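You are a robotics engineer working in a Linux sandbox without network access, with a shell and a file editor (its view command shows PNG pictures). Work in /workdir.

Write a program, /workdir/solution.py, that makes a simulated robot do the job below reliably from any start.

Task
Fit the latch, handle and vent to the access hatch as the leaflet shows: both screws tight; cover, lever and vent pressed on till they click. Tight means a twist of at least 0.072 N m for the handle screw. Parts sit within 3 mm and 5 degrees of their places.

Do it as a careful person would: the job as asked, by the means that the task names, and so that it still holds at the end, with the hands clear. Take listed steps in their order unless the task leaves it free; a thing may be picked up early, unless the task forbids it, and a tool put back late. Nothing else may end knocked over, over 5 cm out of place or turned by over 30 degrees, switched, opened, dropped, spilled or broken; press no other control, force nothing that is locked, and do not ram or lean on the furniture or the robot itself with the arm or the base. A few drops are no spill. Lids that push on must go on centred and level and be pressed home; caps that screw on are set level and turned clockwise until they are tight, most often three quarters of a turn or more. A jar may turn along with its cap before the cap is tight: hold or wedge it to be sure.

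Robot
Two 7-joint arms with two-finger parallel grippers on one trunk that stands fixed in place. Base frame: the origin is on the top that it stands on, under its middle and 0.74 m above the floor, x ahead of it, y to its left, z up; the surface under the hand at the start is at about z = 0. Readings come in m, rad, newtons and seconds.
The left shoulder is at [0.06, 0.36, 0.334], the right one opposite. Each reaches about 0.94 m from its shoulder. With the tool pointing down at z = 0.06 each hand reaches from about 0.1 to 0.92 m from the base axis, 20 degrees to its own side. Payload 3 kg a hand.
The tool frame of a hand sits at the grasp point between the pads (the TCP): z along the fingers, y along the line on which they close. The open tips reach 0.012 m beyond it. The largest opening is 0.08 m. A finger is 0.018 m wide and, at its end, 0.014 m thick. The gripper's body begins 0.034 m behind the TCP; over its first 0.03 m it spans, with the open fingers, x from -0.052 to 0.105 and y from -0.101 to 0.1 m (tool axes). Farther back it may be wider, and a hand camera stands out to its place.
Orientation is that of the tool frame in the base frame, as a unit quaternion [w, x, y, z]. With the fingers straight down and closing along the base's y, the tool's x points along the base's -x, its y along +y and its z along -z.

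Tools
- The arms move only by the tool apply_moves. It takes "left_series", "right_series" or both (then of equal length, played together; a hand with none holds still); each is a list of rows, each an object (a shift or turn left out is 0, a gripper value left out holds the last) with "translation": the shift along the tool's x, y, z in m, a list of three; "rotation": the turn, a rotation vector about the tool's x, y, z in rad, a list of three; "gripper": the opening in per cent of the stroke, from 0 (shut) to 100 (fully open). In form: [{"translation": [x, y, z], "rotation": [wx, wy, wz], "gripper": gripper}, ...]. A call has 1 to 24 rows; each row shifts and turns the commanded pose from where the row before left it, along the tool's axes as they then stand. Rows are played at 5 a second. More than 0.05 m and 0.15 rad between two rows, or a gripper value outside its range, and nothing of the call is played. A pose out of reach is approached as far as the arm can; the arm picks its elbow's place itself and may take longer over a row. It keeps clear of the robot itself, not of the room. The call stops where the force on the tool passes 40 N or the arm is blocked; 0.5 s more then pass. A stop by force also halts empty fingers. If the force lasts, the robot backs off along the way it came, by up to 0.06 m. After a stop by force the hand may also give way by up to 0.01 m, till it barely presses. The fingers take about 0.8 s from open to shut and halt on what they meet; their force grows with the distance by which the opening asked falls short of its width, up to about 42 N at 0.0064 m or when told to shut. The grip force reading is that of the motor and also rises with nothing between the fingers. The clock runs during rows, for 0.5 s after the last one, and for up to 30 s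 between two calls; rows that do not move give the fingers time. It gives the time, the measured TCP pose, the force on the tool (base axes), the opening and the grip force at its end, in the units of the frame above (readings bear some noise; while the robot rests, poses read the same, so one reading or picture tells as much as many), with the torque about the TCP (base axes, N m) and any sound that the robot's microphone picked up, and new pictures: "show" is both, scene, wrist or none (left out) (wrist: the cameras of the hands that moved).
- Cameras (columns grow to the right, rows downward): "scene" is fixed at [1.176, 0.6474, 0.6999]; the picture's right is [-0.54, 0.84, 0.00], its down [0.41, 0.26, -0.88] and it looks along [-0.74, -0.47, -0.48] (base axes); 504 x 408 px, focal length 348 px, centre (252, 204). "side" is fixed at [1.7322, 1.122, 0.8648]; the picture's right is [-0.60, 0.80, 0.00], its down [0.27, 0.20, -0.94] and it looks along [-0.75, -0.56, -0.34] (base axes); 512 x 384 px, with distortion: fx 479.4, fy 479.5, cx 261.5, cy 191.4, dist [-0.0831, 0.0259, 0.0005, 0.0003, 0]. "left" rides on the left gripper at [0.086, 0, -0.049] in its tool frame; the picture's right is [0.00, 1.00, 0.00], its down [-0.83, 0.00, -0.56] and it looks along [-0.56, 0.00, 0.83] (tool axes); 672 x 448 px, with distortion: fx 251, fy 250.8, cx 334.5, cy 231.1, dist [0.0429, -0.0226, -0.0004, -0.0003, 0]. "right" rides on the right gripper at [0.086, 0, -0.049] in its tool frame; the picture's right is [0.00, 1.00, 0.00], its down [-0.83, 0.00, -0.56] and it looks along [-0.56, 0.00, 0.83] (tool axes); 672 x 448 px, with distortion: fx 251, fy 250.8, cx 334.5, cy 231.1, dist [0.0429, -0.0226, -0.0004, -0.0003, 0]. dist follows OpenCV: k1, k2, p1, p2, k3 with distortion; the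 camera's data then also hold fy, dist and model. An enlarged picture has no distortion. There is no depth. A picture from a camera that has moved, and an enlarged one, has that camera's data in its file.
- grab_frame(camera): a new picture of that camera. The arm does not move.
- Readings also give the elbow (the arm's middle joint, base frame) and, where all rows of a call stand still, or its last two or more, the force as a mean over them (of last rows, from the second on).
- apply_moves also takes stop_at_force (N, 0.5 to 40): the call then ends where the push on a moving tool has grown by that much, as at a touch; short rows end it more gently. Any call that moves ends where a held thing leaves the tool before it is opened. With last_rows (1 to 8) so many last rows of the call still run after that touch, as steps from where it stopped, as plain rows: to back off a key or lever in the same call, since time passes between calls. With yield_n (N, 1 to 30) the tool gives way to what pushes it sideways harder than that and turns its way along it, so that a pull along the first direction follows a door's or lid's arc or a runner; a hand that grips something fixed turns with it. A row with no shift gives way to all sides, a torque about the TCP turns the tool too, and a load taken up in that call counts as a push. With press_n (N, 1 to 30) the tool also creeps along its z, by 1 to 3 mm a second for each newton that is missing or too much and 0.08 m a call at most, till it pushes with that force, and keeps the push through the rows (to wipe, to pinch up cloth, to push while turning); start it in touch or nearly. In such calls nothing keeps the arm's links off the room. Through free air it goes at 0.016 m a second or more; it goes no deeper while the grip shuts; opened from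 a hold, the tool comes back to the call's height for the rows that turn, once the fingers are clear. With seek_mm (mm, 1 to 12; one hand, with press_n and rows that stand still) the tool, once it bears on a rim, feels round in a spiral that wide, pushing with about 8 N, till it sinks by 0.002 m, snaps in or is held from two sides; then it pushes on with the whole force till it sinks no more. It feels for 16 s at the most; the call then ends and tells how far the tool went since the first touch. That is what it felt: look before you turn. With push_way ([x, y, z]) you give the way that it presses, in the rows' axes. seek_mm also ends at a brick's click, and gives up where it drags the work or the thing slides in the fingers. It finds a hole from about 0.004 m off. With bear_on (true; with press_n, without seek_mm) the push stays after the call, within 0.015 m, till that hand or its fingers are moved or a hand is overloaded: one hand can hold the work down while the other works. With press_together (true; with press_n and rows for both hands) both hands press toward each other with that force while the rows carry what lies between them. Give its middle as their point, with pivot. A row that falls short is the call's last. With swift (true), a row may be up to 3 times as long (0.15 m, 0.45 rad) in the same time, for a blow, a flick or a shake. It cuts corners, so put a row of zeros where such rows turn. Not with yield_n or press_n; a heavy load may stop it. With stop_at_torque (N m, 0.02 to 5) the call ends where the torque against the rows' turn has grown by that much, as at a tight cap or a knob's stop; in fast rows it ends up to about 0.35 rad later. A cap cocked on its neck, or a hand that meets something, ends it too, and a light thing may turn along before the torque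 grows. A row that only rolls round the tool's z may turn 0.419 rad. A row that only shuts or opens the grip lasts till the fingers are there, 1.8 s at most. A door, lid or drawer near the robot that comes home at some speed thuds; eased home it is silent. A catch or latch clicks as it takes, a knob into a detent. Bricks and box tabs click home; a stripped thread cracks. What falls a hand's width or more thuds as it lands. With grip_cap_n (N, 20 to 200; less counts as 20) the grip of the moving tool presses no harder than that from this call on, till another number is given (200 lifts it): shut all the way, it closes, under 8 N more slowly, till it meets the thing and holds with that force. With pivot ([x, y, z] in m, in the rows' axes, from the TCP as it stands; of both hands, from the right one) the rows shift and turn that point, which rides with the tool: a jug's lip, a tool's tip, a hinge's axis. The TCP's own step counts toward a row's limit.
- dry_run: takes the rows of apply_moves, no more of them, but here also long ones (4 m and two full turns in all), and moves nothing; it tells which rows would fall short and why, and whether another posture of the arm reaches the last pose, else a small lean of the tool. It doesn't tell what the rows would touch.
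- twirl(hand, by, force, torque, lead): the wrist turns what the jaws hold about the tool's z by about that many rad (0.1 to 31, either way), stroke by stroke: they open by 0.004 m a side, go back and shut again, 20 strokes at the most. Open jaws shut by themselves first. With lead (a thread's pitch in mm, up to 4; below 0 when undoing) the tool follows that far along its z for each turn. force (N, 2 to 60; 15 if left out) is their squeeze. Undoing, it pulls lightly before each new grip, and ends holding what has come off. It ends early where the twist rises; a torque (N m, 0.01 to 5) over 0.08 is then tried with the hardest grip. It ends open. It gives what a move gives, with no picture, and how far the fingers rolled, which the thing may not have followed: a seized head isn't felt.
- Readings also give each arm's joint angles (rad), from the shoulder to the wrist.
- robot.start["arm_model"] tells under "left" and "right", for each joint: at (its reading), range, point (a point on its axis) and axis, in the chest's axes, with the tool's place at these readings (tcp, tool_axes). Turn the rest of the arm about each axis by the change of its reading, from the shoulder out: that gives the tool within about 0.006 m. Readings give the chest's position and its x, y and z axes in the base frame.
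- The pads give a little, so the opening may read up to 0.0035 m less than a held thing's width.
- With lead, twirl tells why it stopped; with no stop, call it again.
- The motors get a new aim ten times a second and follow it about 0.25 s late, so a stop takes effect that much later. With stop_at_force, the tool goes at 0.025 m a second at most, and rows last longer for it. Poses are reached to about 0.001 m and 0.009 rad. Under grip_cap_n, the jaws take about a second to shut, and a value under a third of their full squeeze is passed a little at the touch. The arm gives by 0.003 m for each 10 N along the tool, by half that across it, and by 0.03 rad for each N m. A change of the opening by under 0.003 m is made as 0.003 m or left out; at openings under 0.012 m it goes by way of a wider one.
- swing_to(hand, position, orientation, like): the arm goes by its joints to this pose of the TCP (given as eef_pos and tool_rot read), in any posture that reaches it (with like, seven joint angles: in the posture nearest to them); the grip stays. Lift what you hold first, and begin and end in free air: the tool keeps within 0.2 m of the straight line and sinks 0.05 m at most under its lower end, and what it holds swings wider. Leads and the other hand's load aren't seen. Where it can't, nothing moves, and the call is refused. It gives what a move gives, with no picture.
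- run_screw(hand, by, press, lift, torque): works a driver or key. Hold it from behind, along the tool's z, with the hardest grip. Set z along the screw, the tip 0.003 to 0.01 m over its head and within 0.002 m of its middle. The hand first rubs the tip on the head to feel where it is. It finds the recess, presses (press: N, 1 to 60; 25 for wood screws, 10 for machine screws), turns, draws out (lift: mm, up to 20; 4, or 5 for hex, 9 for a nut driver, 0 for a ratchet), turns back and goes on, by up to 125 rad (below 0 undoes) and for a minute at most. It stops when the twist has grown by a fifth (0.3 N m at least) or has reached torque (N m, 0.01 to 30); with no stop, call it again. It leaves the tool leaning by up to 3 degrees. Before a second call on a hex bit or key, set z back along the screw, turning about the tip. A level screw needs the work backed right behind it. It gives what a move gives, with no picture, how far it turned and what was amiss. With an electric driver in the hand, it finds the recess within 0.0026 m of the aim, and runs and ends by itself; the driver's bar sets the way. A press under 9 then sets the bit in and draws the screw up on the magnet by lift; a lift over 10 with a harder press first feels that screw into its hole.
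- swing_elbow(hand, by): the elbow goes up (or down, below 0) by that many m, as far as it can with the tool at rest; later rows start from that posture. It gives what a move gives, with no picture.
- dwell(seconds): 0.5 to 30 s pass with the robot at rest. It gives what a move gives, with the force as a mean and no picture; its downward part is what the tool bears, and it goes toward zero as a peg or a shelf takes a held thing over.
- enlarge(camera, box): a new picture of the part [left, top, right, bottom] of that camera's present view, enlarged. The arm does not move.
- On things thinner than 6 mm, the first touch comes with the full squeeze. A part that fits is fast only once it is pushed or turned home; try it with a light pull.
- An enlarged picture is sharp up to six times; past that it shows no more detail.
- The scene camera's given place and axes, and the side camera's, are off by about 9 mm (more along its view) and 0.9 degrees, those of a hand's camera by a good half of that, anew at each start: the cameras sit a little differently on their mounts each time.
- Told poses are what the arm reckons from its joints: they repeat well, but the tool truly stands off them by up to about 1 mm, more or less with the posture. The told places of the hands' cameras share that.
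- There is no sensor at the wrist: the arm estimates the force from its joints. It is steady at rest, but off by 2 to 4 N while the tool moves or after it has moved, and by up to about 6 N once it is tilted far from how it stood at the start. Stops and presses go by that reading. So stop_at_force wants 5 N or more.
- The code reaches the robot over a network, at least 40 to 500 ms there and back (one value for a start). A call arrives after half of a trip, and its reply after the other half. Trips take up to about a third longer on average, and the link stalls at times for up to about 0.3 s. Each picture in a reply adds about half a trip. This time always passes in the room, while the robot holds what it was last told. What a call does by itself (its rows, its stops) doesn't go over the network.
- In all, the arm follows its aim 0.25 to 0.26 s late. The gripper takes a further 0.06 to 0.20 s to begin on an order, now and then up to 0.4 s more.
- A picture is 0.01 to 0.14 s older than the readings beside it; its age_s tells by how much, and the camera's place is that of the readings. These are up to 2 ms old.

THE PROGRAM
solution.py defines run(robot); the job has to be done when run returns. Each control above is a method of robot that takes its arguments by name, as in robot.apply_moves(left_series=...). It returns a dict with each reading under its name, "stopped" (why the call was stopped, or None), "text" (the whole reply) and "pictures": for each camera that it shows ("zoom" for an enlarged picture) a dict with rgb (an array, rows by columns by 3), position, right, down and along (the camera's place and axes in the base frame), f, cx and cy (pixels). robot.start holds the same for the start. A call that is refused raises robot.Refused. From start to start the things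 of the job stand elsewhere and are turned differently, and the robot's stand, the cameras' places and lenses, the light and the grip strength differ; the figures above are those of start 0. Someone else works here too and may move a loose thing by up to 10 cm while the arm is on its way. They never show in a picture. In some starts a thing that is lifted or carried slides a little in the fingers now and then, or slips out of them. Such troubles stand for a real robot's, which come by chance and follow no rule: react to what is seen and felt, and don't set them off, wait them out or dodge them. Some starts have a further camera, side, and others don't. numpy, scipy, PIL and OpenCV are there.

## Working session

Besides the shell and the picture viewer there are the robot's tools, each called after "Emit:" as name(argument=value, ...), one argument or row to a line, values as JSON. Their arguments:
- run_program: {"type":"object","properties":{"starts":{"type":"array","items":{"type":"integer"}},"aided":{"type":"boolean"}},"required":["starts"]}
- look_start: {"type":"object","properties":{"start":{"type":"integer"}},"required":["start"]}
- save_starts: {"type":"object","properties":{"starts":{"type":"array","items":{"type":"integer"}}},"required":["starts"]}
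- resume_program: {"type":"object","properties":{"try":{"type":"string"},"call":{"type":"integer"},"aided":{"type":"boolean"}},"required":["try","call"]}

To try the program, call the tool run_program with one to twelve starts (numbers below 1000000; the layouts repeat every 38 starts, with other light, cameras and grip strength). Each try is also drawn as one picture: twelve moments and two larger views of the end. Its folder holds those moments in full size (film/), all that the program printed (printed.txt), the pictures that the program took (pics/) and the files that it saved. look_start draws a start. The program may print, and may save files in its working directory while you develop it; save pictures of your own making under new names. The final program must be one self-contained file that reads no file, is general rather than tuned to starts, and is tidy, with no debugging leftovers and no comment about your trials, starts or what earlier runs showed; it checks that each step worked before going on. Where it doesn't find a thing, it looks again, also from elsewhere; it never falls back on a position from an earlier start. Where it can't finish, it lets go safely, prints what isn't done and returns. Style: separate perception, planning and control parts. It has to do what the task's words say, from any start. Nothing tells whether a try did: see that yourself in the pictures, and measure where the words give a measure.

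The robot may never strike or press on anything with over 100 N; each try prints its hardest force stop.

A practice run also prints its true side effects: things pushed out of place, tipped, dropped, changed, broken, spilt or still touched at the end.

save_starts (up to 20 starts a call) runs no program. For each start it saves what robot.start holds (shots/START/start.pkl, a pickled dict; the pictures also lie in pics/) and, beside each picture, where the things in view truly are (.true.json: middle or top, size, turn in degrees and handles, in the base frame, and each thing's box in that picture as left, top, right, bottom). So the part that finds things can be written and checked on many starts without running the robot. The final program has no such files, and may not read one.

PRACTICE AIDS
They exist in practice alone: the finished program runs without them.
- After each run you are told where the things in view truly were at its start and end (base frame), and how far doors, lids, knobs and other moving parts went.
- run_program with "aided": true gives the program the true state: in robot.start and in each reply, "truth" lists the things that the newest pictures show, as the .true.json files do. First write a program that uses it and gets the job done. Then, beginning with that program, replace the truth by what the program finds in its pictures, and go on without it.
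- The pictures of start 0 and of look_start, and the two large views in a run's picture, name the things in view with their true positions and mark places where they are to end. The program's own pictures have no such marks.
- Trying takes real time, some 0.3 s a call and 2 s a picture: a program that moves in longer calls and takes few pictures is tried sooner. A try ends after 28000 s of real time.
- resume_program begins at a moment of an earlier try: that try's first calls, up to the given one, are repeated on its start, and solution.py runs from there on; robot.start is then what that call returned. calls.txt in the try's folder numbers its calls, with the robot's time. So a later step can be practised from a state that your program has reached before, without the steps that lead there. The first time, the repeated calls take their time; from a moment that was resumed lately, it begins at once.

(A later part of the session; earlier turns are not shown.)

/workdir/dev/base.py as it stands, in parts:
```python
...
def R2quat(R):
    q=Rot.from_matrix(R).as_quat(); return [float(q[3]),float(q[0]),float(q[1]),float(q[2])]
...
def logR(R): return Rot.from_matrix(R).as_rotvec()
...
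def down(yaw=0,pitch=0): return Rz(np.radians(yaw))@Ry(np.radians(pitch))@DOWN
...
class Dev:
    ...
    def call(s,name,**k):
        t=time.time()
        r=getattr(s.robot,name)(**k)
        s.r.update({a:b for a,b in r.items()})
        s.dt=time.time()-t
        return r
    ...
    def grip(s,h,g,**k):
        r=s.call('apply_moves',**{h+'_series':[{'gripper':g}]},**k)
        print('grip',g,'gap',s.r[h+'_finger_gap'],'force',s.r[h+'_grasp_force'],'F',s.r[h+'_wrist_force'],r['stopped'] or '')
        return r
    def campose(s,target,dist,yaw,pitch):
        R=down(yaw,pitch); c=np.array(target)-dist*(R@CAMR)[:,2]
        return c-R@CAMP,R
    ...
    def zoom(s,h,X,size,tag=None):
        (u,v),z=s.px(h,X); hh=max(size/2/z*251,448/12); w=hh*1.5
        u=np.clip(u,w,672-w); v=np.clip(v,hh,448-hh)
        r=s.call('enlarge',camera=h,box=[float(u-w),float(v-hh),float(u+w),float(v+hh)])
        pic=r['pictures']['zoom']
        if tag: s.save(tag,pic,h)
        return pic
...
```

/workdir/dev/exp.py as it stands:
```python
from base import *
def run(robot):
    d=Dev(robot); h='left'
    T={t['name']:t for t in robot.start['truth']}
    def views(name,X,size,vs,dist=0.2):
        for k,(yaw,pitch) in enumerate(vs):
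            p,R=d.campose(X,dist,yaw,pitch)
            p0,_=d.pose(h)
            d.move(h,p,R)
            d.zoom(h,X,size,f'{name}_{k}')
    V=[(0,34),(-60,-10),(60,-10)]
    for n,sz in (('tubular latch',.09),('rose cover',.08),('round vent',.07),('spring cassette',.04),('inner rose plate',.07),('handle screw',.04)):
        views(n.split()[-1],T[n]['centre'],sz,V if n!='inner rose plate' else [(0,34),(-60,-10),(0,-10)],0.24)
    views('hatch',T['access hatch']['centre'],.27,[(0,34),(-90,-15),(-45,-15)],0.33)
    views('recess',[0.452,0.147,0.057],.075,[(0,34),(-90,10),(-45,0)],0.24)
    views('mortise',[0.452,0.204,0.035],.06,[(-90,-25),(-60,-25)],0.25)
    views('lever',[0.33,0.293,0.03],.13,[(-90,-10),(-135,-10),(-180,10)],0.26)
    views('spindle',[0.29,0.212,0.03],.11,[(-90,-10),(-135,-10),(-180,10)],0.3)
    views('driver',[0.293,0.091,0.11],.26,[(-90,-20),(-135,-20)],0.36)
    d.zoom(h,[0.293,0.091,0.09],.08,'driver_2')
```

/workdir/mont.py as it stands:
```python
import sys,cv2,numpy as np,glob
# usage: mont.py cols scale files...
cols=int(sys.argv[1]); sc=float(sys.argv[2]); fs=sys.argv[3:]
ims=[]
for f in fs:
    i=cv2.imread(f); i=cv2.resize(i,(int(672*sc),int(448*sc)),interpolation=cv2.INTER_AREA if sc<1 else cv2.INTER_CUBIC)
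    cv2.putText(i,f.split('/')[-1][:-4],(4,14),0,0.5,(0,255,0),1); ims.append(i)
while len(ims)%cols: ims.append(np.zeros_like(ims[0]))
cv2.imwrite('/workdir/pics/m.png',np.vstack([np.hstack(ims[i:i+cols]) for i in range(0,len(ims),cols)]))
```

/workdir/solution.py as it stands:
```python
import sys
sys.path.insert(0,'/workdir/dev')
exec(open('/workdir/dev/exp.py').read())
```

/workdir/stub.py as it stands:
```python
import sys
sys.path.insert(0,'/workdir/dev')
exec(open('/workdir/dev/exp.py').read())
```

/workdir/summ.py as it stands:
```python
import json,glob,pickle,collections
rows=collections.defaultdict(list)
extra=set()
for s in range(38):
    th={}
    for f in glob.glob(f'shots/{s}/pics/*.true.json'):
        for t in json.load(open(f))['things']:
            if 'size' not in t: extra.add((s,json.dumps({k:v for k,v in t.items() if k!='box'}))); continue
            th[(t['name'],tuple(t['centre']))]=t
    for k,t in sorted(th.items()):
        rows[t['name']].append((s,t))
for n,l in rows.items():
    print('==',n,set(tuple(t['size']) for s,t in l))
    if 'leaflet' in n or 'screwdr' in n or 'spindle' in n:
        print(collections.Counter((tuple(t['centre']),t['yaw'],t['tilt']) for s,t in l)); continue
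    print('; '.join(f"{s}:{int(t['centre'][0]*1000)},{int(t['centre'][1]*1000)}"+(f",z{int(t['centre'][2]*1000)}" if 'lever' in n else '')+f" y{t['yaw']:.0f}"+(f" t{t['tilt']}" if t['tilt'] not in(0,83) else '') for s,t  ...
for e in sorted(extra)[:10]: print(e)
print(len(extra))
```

View /workdir/pics/m0.png

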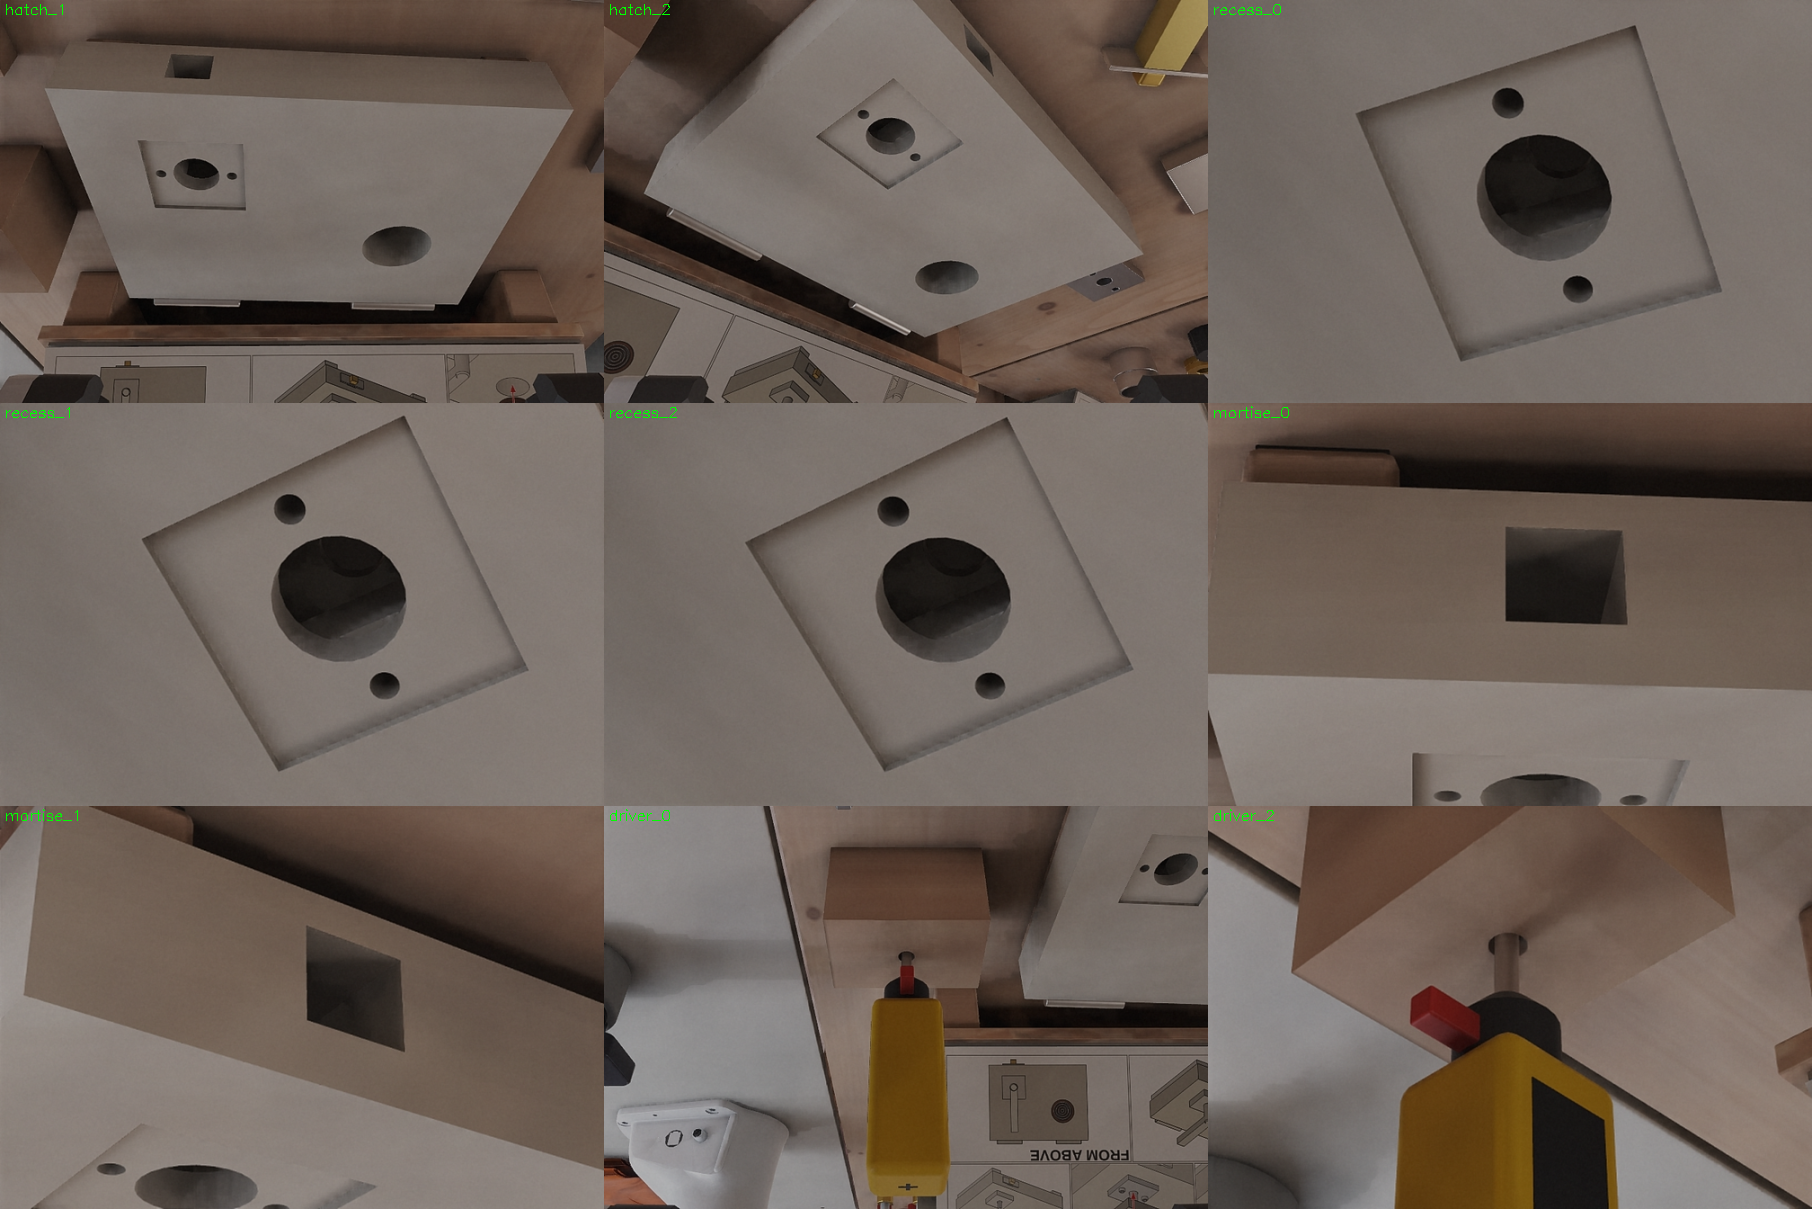

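View /workdir/pics/m.png

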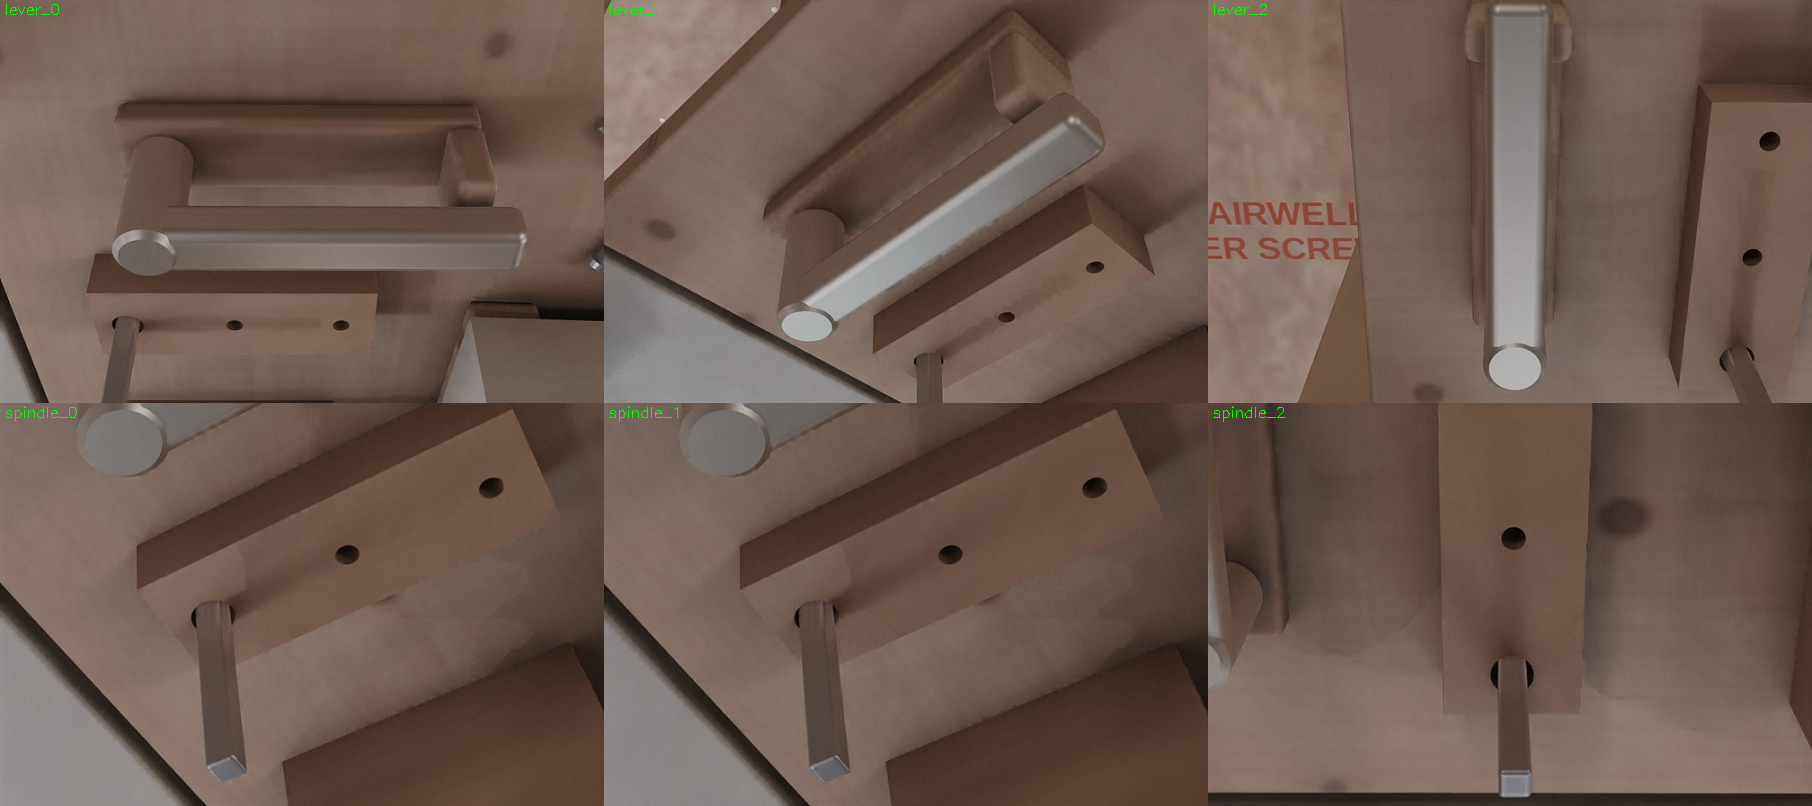

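Emit:
look_start(
  start=15,
)

```text
t: 0.0
left_eef_pos: [0.4798, 0.4703, 0.2748]
left_tool_rot: [0.0, 0.0, 1.0, 0.0]
left_wrist_force: [0.0, 0.0, 0.0]
left_ft_torque: [0.0, 0.0, 0.0]
left_finger_gap: 0.08
left_grasp_force: 0.0
left_joint angles: [-0.284, -0.267, 0.026, 2.522, 0.009, 0.887, -0.265]
left_elbow: [0.0572, 0.3568, 0.6611]
right_eef_pos: [0.6792, -0.0629, 0.3194]
right_tool_rot: [0.001, 0.001, 1.0, 0.0]
right_wrist_force: [0.0, 0.0, 0.0]
right_ft_torque: [0.0, 0.0, 0.0]
right_finger_gap: 0.08
right_grasp_force: 0.1
right_joint angles: [0.377, 0.445, 0.087, 1.487, -0.04, 1.211, 0.471]
right_elbow: [0.253, -0.276, 0.584]
chest position: [-0.0001, 0.0001, 0.334]
chest axes: [[1.0, -0.0002, 0.0], [0.0002, 1.0, 0.0], [0.0, 0.0, 1.0]]
pictures: runs/006_start15/pics/000_scene.png, runs/006_start15/pics/000_right.png, runs/006_start15/pics/000_left.png, runs/006_start15/pics/000_side.png
```

View /workdir/runs/005_start12/film.png

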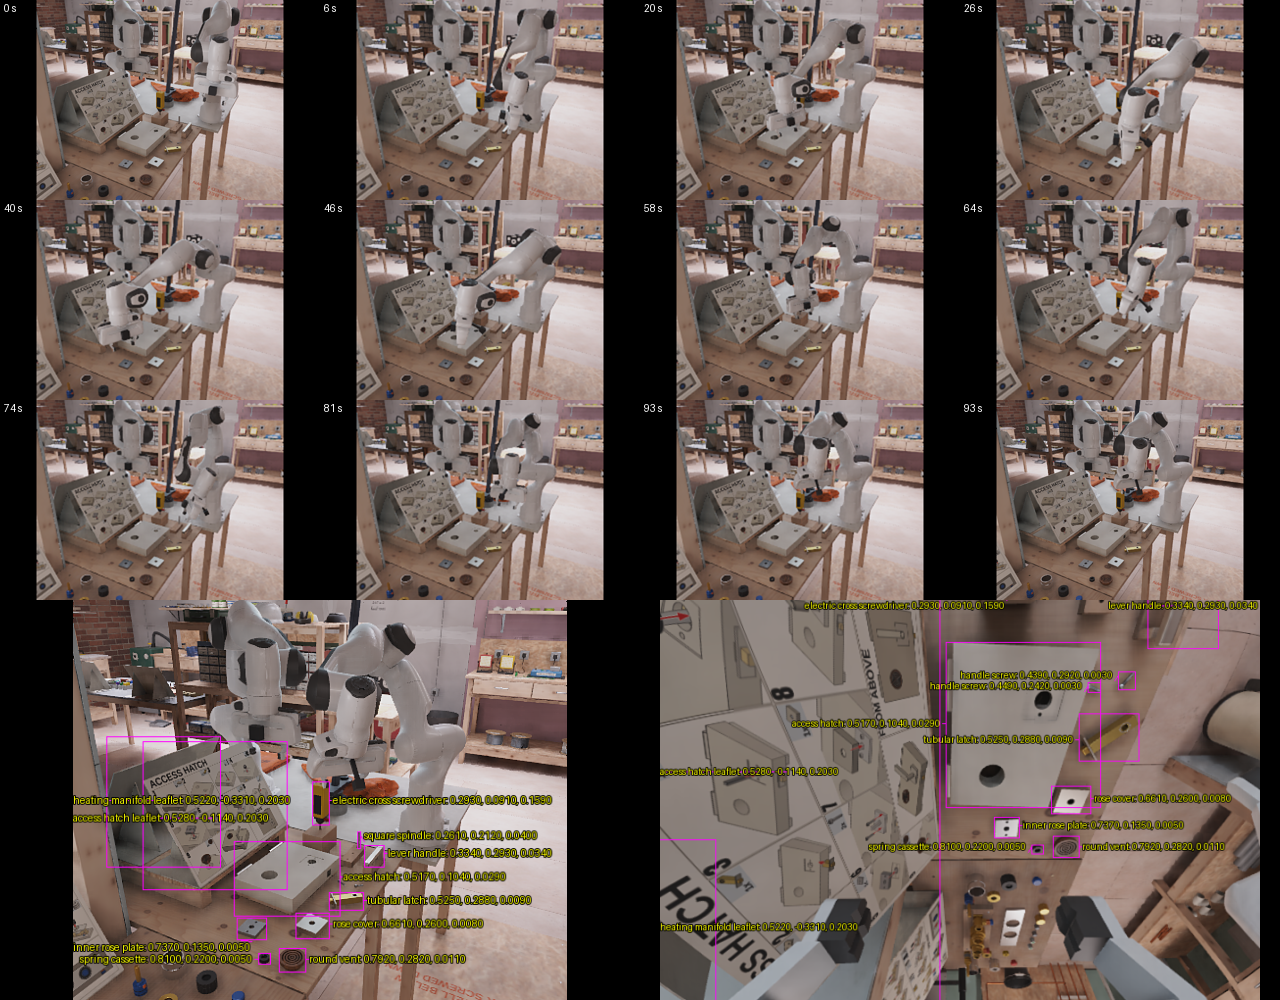

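View /workdir/runs/006_start15/pics/000_scene.png

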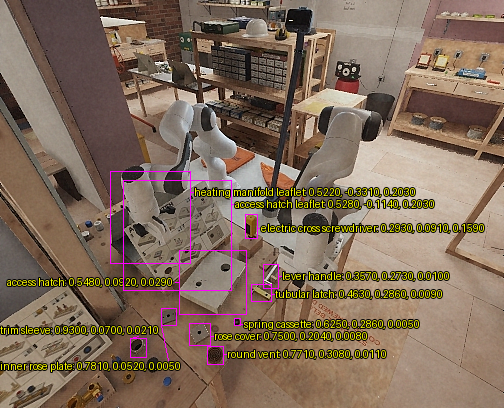

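```bash
cd /workdir
python3 - <<'E'
import pickle,cv2,numpy as np,json,glob
# rectified top view from scene cams for some starts
def proj(p,X):
    x=(X-p['position'])@np.array([p['right'],p['down'],p['along']]).T
    u=x[...,0]/x[...,2]; v=x[...,1]/x[...,2]
    if 'dist' in p:
        k=p['dist']; r=u*u+v*v; s=1+k[0]*r+k[1]*r*r; u,v=u*s,v*s
    return p['cx']+p['f']*u,p['cy']+p['f']*v
out=[]
for s in (0,1,2,6,15,17,21,25):
    d=pickle.load(open(f'shots/{s}/start.pkl','rb'))
    xs=np.arange(0.1,1.0,.002); ys=np.arange(0.45,-0.1,-.002) if s!=6 else np.arange(-0.1,-0.65,-.002)
    X=np.stack(list(np.meshgrid(xs,ys))+[np.zeros((len(ys),len(xs)))],-1)[:275,:450]
    u,v=proj(d['pictures']['scene'],X)
    out.append(cv2.remap(d['pictures']['scene']['rgb'][...,::-1],u.astype('f4'),v.astype('f4'),cv2.INTER_CUBIC))
cv2.imwrite('pics/m.png',np.vstack([np.hstack(out[:4]),np.hstack(out[4:])]))
E
```

```text
(no output)
```

View /workdir/pics/m.png

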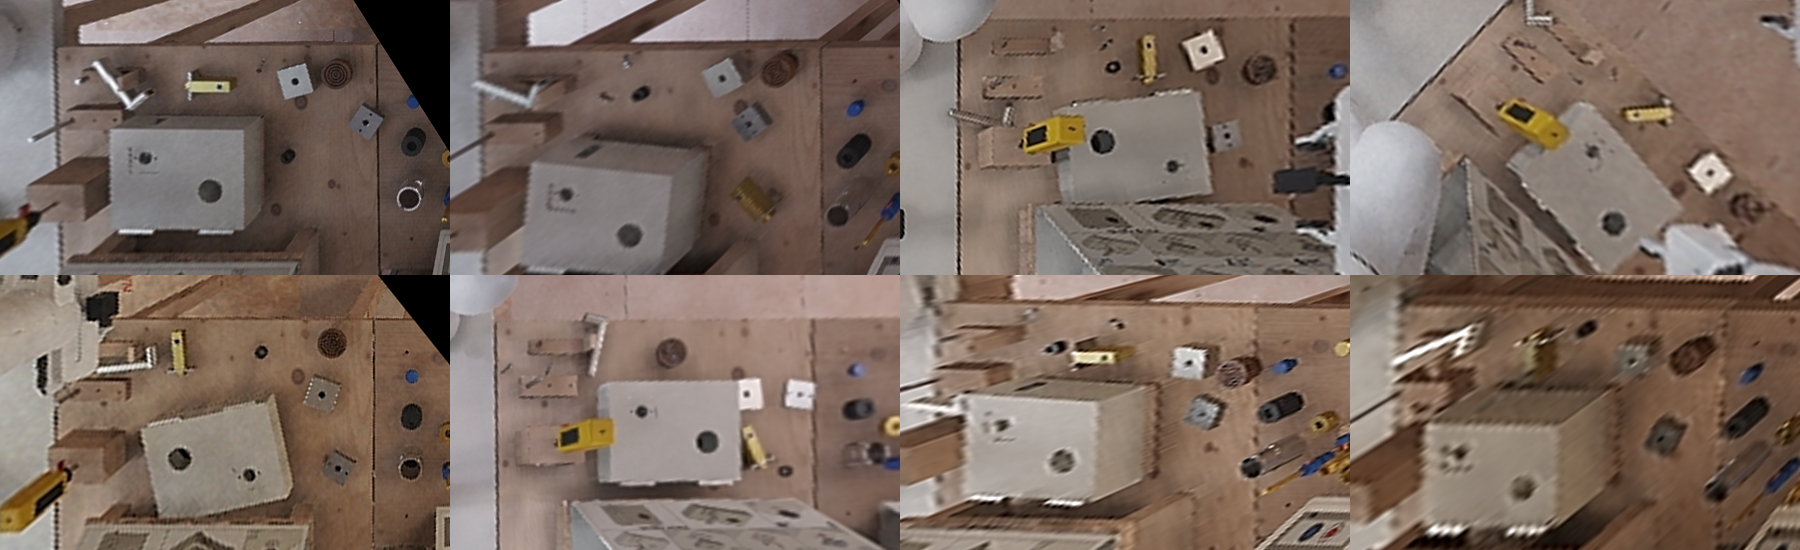

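```bash
mkdir -p /workdir/src; cd /workdir; cat > src/a_geometry.py <<'E'
"""Fits the latch, handle and vent to the access hatch, in the order of the leaflet.

The file has five parts: geometry, models, perception, planning and control, followed by the job.
Lengths are in metres, angles in radians, and poses are 4 x 4 matrices.
"""
import itertools
import math

import cv2
import numpy as np
from scipy import ndimage
from scipy.spatial.transform import Rotation

MM = 0.001
DEG = math.pi / 180
EX, EY, EZ = np.eye(3)


# ======================================================================================
# Geometry
# ======================================================================================

def unit(v):
    v = np.asarray(v, float)
    return v / np.maximum(np.linalg.norm(v, axis=-1, keepdims=True), 1e-12)


def skew(v):
    return np.array([[0, -v[2], v[1]], [v[2], 0, -v[0]], [-v[1], v[0], 0]])


def rotations(axis, angles):
    """Rotation matrices about one axis, for an array of angles."""
    k = skew(axis)
    angles = np.asarray(angles, float)[..., None, None]
    return np.eye(3) + np.sin(angles) * k + (1 - np.cos(angles)) * (k @ k)


def rotation_of(vector):
    angle = float(np.linalg.norm(vector))
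    return rotations(np.asarray(vector) / angle, angle) if angle > 1e-12 else np.eye(3)


def vector_of(rotation):
    return Rotation.from_matrix(rotation).as_rotvec()


def frame(position=(0, 0, 0), rotation=None):
    pose = np.eye(4)
    pose[:3, 3] = position
    if rotation is not None:
        pose[:3, :3] = rotation
    return pose


def shift(x=0.0, y=0.0, z=0.0):
    return frame((x, y, z))


def turn(axis, angle):
    return frame(rotation=rotations(axis, angle))


def flat(x, y, z, yaw):
    return frame((x, y, z), rotations(EZ, yaw))


def inverse(pose):
    return frame(-pose[:3, :3].T @ pose[:3, 3], pose[:3, :3].T)


def moved(pose, offset):
    """The pose shifted along the axes that it is given in."""
    return frame(pose[:3, 3] + offset, pose[:3, :3])


def apply(pose, points):
    return np.asarray(points, float) @ pose[:3, :3].T + pose[:3, 3]


def place_of(pose):
    return pose[:3, 3].copy()


def yaw_of(pose):
    return math.atan2(pose[1, 0], pose[0, 0])


def wrap(angle):
    return (angle + math.pi) % (2 * math.pi) - math.pi


def angle_between(a, b):
    return math.acos(float(np.clip(unit(a) @ unit(b), -1, 1)))


def difference(a, b):
    """Distance and angle between two poses."""
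    cosine = (np.trace(a[:3, :3].T @ b[:3, :3]) - 1) / 2
    return float(np.linalg.norm(a[:3, 3] - b[:3, 3])), math.acos(float(np.clip(cosine, -1, 1)))


def blend(a, b, share):
    step = vector_of(a[:3, :3].T @ b[:3, :3]) * share
    return frame(a[:3, 3] + (b[:3, 3] - a[:3, 3]) * share, a[:3, :3] @ rotation_of(step))


def axes_from(z, y):
    """The rotation whose z axis is z and whose y axis is as near to y as it can be."""
    z = unit(z)
    x = unit(np.cross(y, z))
    return np.column_stack([x, np.cross(z, x), z])
E
cat > src/d_kinematics.py <<'E'


# ======================================================================================
# Planning: the arms
# ======================================================================================

def angle_about(axis, a, b):
    """The turn about an axis that takes the vectors a to the vectors b."""
    return np.arctan2(np.cross(a, b) @ axis, np.sum(a * b, -1) - (a @ axis) * (b @ axis))


def angles_about_two(first, second, a, b):
    """Both ways to take a to b by a turn about the second axis and then one about the first.

    The axes are at right angles. Each way comes with the mask of the rows for which it exists.
    """
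    along_first, along_second = b @ first, a @ second
    rest = np.sum(a * a, -1) - along_first ** 2 - along_second ** 2
    across = np.sqrt(np.maximum(rest, 0))[:, None] * np.cross(first, second)
    middle = along_first[:, None] * first + along_second[:, None] * second
    return [(angle_about(first, c, b), angle_about(second, a, c), rest > 0)
            for c in (middle + across, middle - across)]


class Arm:
    """Kinematics of one arm, with its links as rows of spheres."""

    def __init__(self, start, side):
        model = start["arm_model"][side]
        chest = frame(start["chest position"], np.array(start["chest axes"]).T)
        self.side = side
        self.low, self.high = np.array(model["range"]).T
        self.axes = unit(np.array(model["axis"]) @ chest[:3, :3].T)
        self.points = apply(chest, model["point"])
        self.tool = chest @ frame(model["tcp"], Rotation.from_matrix(np.array(model["tool_axes"]).T).as_matrix())
        straight = self.links(-np.array([model["at"]]))[0]
        self.axes = np.array([straight[i + 1, :3, :3] @ self.axes[i] for i in range(7)])
        self.points = np.array([apply(straight[i + 1], self.points[i]) for i in range(7)])
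        self.tool = straight[7] @ self.tool
        self.shoulder, self.elbow, self.wrist = self.points[[1, 3, 5]]

    def links(self, joints):
        """For each posture, the motions of the foot and the seven links from the zero posture."""
        poses = np.tile(np.eye(4), (len(joints), 8, 1, 1))
        for i in range(7):
            step = np.tile(np.eye(4), (len(joints), 1, 1))
            step[:, :3, :3] = rotations(self.axes[i], joints[:, i])
            step[:, :3, 3] = self.points[i] - step[:, :3, :3] @ self.points[i]
            poses[:, i + 1] = poses[:, i] @ step
        return poses

    def forward(self, joints):
        return self.links(np.array([joints]))[0, 7] @ self.tool

    def postures(self, pose, last=None):
        """The elbow-bent postures within the joint ranges that put the tool at the pose."""
        if last is None:
            last = np.arange(self.low[6] + 0.03, self.high[6], 0.06)
        motion = pose @ inverse(self.tool)
        seen = apply(inverse(motion), self.shoulder) - self.points[6]
        seen = rotations(self.axes[6], last) @ seen + self.points[6] - self.wrist
        upper, fore = self.shoulder - self.elbow, self.wrist - self.elbow
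        cosine = (upper @ upper + fore @ fore - np.sum(seen ** 2, -1)) / (
            2 * np.linalg.norm(upper) * np.linalg.norm(fore))
        reached = np.abs(cosine) < 1
        last, seen = last[reached], seen[reached]
        bend = wrap(angle_about(self.axes[3], fore, upper) - np.arccos(cosine[reached]))
        found = [np.zeros((0, 7))]
        wanted = rotations(self.axes[3], -bend) @ upper - fore
        for fifth, sixth, exists in angles_about_two(self.axes[4], self.axes[5], seen, wanted):
            below = (rotations(self.axes[3], bend) @ rotations(self.axes[4], fifth)
                     @ rotations(self.axes[5], sixth) @ rotations(self.axes[6], last))
            above = motion[:3, :3] @ below.transpose(0, 2, 1)
            along = np.tile(self.axes[2], (len(last), 1))
            for first, second, _ in angles_about_two(self.axes[0], self.axes[1], along, above @ self.axes[2]):
                rest = rotations(self.axes[1], -second) @ rotations(self.axes[0], -first) @ above
                third = angle_about(self.axes[2], self.axes[1], rest @ self.axes[1])
                found.append(np.column_stack([first, second, third, bend, fifth, sixth, last])[exists])
        found = np.vstack(found)
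        return found[np.all((found > self.low) & (found < self.high), 1)]
E
cat > dev/lib.py <<'E'
import glob as _g
for _f in sorted(_g.glob('/workdir/src/*.py')):
    exec(compile(open(_f).read(),_f,'exec'))
import pickle,json,time,os,sys
np.set_printoptions(precision=4, suppress=True, linewidth=170)
E
cat > dev/t1.py <<'E'
from lib import *
d=pickle.load(open('/workdir/shots/12/start.pkl','rb'))
for side in ('left','right'):
    a=Arm(d,side); print(a.axes,a.points,a.tool)
    q=np.array(d[side+'_joint angles']); T=a.forward(q); print(T,d[side+'_eef_pos'])
    t=time.time(); P=a.postures(T); print(time.time()-t,len(P))
    print(P[np.argsort(np.linalg.norm(P-q,axis=1))[:2]],q, max(difference(a.forward(p),T) for p in P))
a=Arm(d,'left')
import re
for l in open('/workdir/runs/005_start12/printed.txt'):
    m=re.findall(r'\[([^\]]*)\]',l); p=np.array(m[0].split(),float); q=np.array(m[4].split(),float)
    print(((a.forward(q)[:3,3]-p)*1000).round(1),end=' ')
E
cd dev; python3 t1.py
```

```text
[[ 0.      0.     -1.    ]
 [ 0.0002  1.     -0.    ]
 [-0.      0.     -1.    ]
 [ 0.0001  1.     -0.    ]
 [ 0.     -0.     -1.    ]
 [ 0.      1.     -0.    ]
 [-0.0001 -0.     -1.    ]] [[ 0.06    0.36    0.334 ]
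 [ 0.06    0.36    0.334 ]
 [ 0.06    0.3599  0.65  ]
 [ 0.1425  0.36    0.6501]
 [ 0.06    0.36    1.0341]
 [ 0.06    0.36    1.0341]
 [-0.028   0.36    1.1411]] [[ 1.     -0.      0.0001 -0.0279]
 [ 0.      1.      0.      0.36  ]
 [-0.0001 -0.      1.      1.2411]
 [ 0.      0.      0.      1.    ]]
[[-1.      0.0022  0.0015  0.4807]
 [ 0.0022  1.      0.0004  0.4696]
 [-0.0015  0.0004 -1.      0.3138]
 [ 0.      0.      0.      1.    ]] [0.4806, 0.4693, 0.3134]
0.0014848709106445312 62
[[-0.2576 -0.319   0.0025  2.464   0.0009  0.995  -0.2577]
 [-0.049  -0.3253 -0.1974  2.4634 -0.0747  0.9973 -0.1977]] [-0.255 -0.319  0.     2.464  0.     0.995 -0.257] (7.62439751951611e-05, 0.0)
[[ 0.      0.      1.    ]
 [ 0.0002  1.     -0.    ]
 [-0.0001  0.      1.    ]
 [ 0.0002  1.      0.    ]
 [-0.0001 -0.      1.    ]
 [ 0.0002  1.     -0.    ]
 [-0.0001  0.      1.    ]] [[ 0.0598 -0.36    0.334 ]
 [ 0.0598 -0.36    0.334 ]
 [ 0.0598 -0.36    0.6501]
 [ 0.1423 -0.36    0.65  ]
 [ 0.0597 -0.36    1.034 ]
 [ 0.0597 -0.36    1.034 ]
 [-0.0283 -0.36    1.1409]] [[ 1.      0.0003 -0.0001 -0.0283]
 [-0.0003  1.      0.     -0.3599]
 [ 0.0001 -0.      1.      1.2409]
 [ 0.      0.      0.      1.    ]]
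[[-1.     -0.0024 -0.0002  0.4846]
 [-0.0024  1.     -0.0013  0.0258]
 [ 0.0002 -0.0013 -1.      0.3697]
 [ 0.      0.      0.      1.    ]] [0.4848, 0.0255, 0.3698]
0.0013339519500732422 51
[[ 0.1749  0.0638  0.5764  1.9039 -0.0383  1.1856  0.7623]
 [ 1.4062  0.0689 -0.6853  1.9038  0.046   1.1859  0.7023]] [ 0.635  0.054  0.105  1.904 -0.007  1.185  0.74 ] (8.23424379790491e-05, 0.0)
[ 0.1 -0.3 -0. ] [0.1 0.2 0.6] [0.7 0.1 0.1] [0.9 0.2 1. ] [-0.2 -0.4 -0.2] [-0.4  0.  -0.1] [-0.1 -0.2 -0.2] [ 0.  -0.5  0. ] [ 0.  -0.3 -0.2] [-0.  -0.7 -0.1] [-0.   0.4 -0.2] [ 0.1 -0.2  0. ] [ 0.1 -0.3  1.2] [0.3 0.3 0.1] [ 0.1  0.  -0.1] [0.3 0.5 0. ] [-0.3  0.1 -0.4] [ 0.4  0.  -0.2] [-0.5  0.2 -0.4] [-0.6  0.1 -0.2] [-0.4 -0.  -0.2] [ 0.1 -0.1  0.3] [0.3 0.  0.4] [ 0.3 -0.3  0.3] [-0.  -0.2 -0.3] [-0.2 -0.8 -0.3] [-0.4 -0.2 -0.3] [ 0.5 -0.1  0.3] [-0.6  0.1 -0.3] [0.4 0.2 0.4] [ 0.3 -0.   0.2] [0.2 0.2 0.4] [-0.1  0.1  0.4] [ 0.   0.2 -0.2] 
```

```bash
cd /workdir; cat > dev/exp.py <<'E'
from base import *
import lib
def run(robot):
    d=Dev(robot); A={s:lib.Arm(robot.start,s) for s in('left','right')}
    def swing(h,p,R,like=None):
        T=lib.frame(p,R); P=A[h].postures(T); q0=d.q(h) if like is None else like
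        q=P[np.argmin(np.linalg.norm(P-q0,axis=1))]; t0=d.r['t']; qs=d.q(h)
        r=d.call('swing_to',hand=h,position=[float(x) for x in p],orientation=R2quat(R),like=q.tolist())
        p1,R1=d.pose(h)
        print('swing',h,'err',(p1-p)*1000,np.degrees(logR(R1@R.T)).round(2),'dq',d.q(h)-q,'maxstep %.2f'%np.abs(q-qs).max(),'sim %.1f real %.1f'%(d.r['t']-t0,d.dt),r['stopped'])
        return r
    r=swing('left',[0.5,0.25,0.5],down(0)); print(r['text'])
    p,R=d.campose([0.5,0.25,0.53],0.35,90,-56)
    r=swing('right',p,R)
    for k,yaw in enumerate((0,-90,90)):
        swing('left',[0.5,0.25,0.5],down(yaw))
        d.zoom('right',[0.5,0.25,0.58],0.3,f'hand{k}')
        d.zoom('right',[0.5,0.25,0.51],0.08,f'fing{k}')
    d.grip('left',20); d.zoom('right',[0.5,0.25,0.51],0.08,f'fing3'); d.zoom('left',[0.5,0.25,0.5],0.04,f'own0')
    d.grip('left',100);  d.zoom('left',[0.5,0.25,0.5],0.08,f'own1')
    # commanded pose semantics
    for i in range(3):
        r=d.call('apply_moves',left_series=[{}]); print(d.pose('left')[0],d.r['left_tool_rot'],d.r['t'],d.dt)
    print(r['text'])
    for i in range(4):
        r=d.call('apply_moves',left_series=[{'translation':[0.0003,0,0]}]); print(d.pose('left')[0],d.r['left_tool_rot'],d.r['t'],d.dt)
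    for i in range(4):
        r=d.call('apply_moves',left_series=[{'translation':[0.0,0,0.02*(-1)**i]}]); print(d.pose('left')[0],d.r['left_tool_rot'],d.r['t'],d.dt)
    r=d.call('dwell',seconds=1); print(d.pose('left')[0],d.r['left_tool_rot'],d.r['t'],d.dt)
    print(r)
    r=d.call('dry_run',left_series=[{'translation':[0.0,0.9,0]}]); print(r)
    swing('left',[0.5,0.27,0.5],down(90)); swing('left',[0.5,0.27,0.45],down(90)); swing('left',[0.6,0.4,0.3],down(0)); 
    swing('left',[0.6,0.4,0.3],down(0),like=d.q('left')+np.array([-1,0,1,0,0,0,0]))
    swing('left',[0.6,0.3,0.04],down(0,20)); swing('left',[0.6,0.3,0.3],down(0,0))
E
```

```text
(no output)
```

Emit:
run_program(
  starts=[17],
)

```text
start 17: the program ran to its end; ended at 39 s after 35 calls; force stops 0; side effects: none; picture: runs/007_start17/film.png
truly, at the start (base frame, m): access hatch middle [0.528, 0.11, 0.029], turned 180.0 degrees; tubular latch middle [0.714, 0.084, 0.009], turned 24.0 degrees; spring cassette middle [0.788, 0.037, 0.005], turned 146.0 degrees; inner rose plate middle [0.814, 0.191, 0.005], turned 171.0 degrees; handle screw middle [0.308, 0.248, 0.003], turned -110.0 degrees; rose cover middle [0.701, 0.192, 0.008], turned 94.0 degrees; lever handle middle [0.39, 0.296, 0.01], turned -104.0 degrees; round vent middle [0.551, 0.276, 0.011], turned -118.0 degrees; heating manifold leaflet middle [0.522, -0.331, 0.203], turned 0.0 degrees; heating manifold middle [0.524, -0.52, 0.053], turned 0.0 degrees; access hatch leaflet middle [0.528, -0.114, 0.203], turned 180.0 degrees; dial thermometer middle [0.777, -0.645, 0.02], turned 0.0 degrees
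truly, at the end (base frame, m): access hatch middle [0.528, 0.11, 0.029], turned 180.0 degrees; tubular latch middle [0.714, 0.084, 0.009], turned 24.0 degrees; spring cassette middle [0.788, 0.037, 0.005], turned 146.0 degrees; inner rose plate middle [0.814, 0.191, 0.005], turned 171.0 degrees; handle screw middle [0.308, 0.248, 0.003], turned -110.0 degrees; rose cover middle [0.701, 0.192, 0.008], turned 94.0 degrees; lever handle middle [0.39, 0.296, 0.01], turned -104.0 degrees; round vent middle [0.551, 0.276, 0.011], turned -118.0 degrees; electric cross screwdriver middle [0.293, 0.091, 0.159], turned 180.0 degrees; access hatch leaflet middle [0.528, -0.114, 0.203], turned 180.0 degrees; knob insert middle [0.93, 0.24, 0.008], turned 180.0 degrees
que: [0.05, -0.02, 0.3]\nright_finger_gap: 0.08\nright_grasp_force: 0.0\nright_joint angles: [0.405, -0.258, 0.04, 1.991, 0.997, 1.112, -1.457]\nright_elbow: [0.058, -0.3571, 0.6611]\nchest position: [0.0, 0.0, 0.3338]\nchest axes: [[1.0, 0.0, 0.0], [0.0, 1.0, 0.0], [0.0, 0.0, 1.0]]\nhead pan, tilt: [0.147, 0.956]', 't': 26.6, 'left_eef_pos': [0.4995, 0.2487, 0.5001], 'left_tool_rot': [0.0, 0.707, -0.707, 0.001], 'left_wrist_force': [0.5, 0.1, -0.9], 'left_mean force': [0.49, 0.17, -0.9], 'left_ft_torque': [-0.09, 0.11, -0.17], 'left_finger_gap': 0.08, 'left_grasp_force': 0.1, 'left_joint angles': [-0.325, -0.379, 0.464, 1.99, 0.168, 1.492, 1.669], 'left_elbow': [0.0258, 0.31, 0.6551], 'right_eef_pos': [0.5002, -0.0113, 0.5725], 'right_tool_rot': [0.333, -0.624, 0.625, 0.331], 'right_wrist_force': [2.3, -0.4, 0.5], 'right_mean force': [2.28, -0.48, 0.58], 'right_ft_torque': [0.05, -0.02, 0.3], 'right_finger_gap': 0.08, 'right_grasp_force': 0.0, 'right_joint angles': [0.405, -0.258, 0.04, 1.991, 0.997, 1.112, -1.457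], 'right_elbow': [0.058, -0.3571, 0.6611], 'chest position': [0.0, 0.0, 0.3338], 'chest axes': [[1.0, 0.0, 0.0], [0.0, 1.0, 0.0], [0.0, 0.0, 1.0]], 'head pan, tilt': [0.147, 0.956], 'pictures': {}}
{'stopped': None, 'text': 'left hand would fall short: row 1 (row 1: joint 2, 7 at its end (1 is at the shoulder); short by 0.361 m and 0.0 rad; another posture of the arm reaches the last pose)', 'left hand would fall short': 'row 1 (row 1: joint 2, 7 at its end (1 is at the shoulder); short by 0.361 m and 0.0 rad; another posture of the arm reaches the last pose)', 'pictures': {}}
swing left err [ 0.2  0.3 -0.4] [-0.08 -0.08 -0.08] dq [ 0.0179  0.003  -0.0128  0.0022 -0.0046 -0.0052  0.0037] maxstep 0.10 sim 1.0 real 0.5 None
swing left err [-0.4  0.  -0.6] [-0.08 -0.08  0.  ] dq [ 0.0006 -0.0024 -0.0006  0.0043  0.0002 -0.0044 -0.0023] maxstep 0.13 sim 1.0 real 0.6 None
swing left err [ 0.4  0.1 -0.6] [ 0.    0.11 -0.11] dq [-0.1106  0.002   0.1108 -0.002  -0.0021  0.0006 -0.0013] maxstep 1.68 sim 3.1 real 1.9 None
swing left err [-0.3  0.4  0. ] [0.11 0.11 0.  ] dq [ 0.1468 -0.0243 -0.1539 -0.0004  0.0285  0.0003 -0.0223] maxstep 1.54 sim 3.3 real 1.7 None
swing left err [ 0.2  0.5 -0.2] [-0.11  0.15  0.02] dq [ 0.0357 -0.0226 -0.042   0.001   0.0421 -0.0138 -0.0263] maxstep 0.77 sim 2.1 real 1.3 None
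swing left err [-0.2  0.4 -0.3] [-0.11  0.   -0.11] dq [ 0.0961 -0.0137 -0.1008  0.001   0.0202 -0.0026 -0.0173] maxstep 0.72 sim 2.0 real 1.1 None
```

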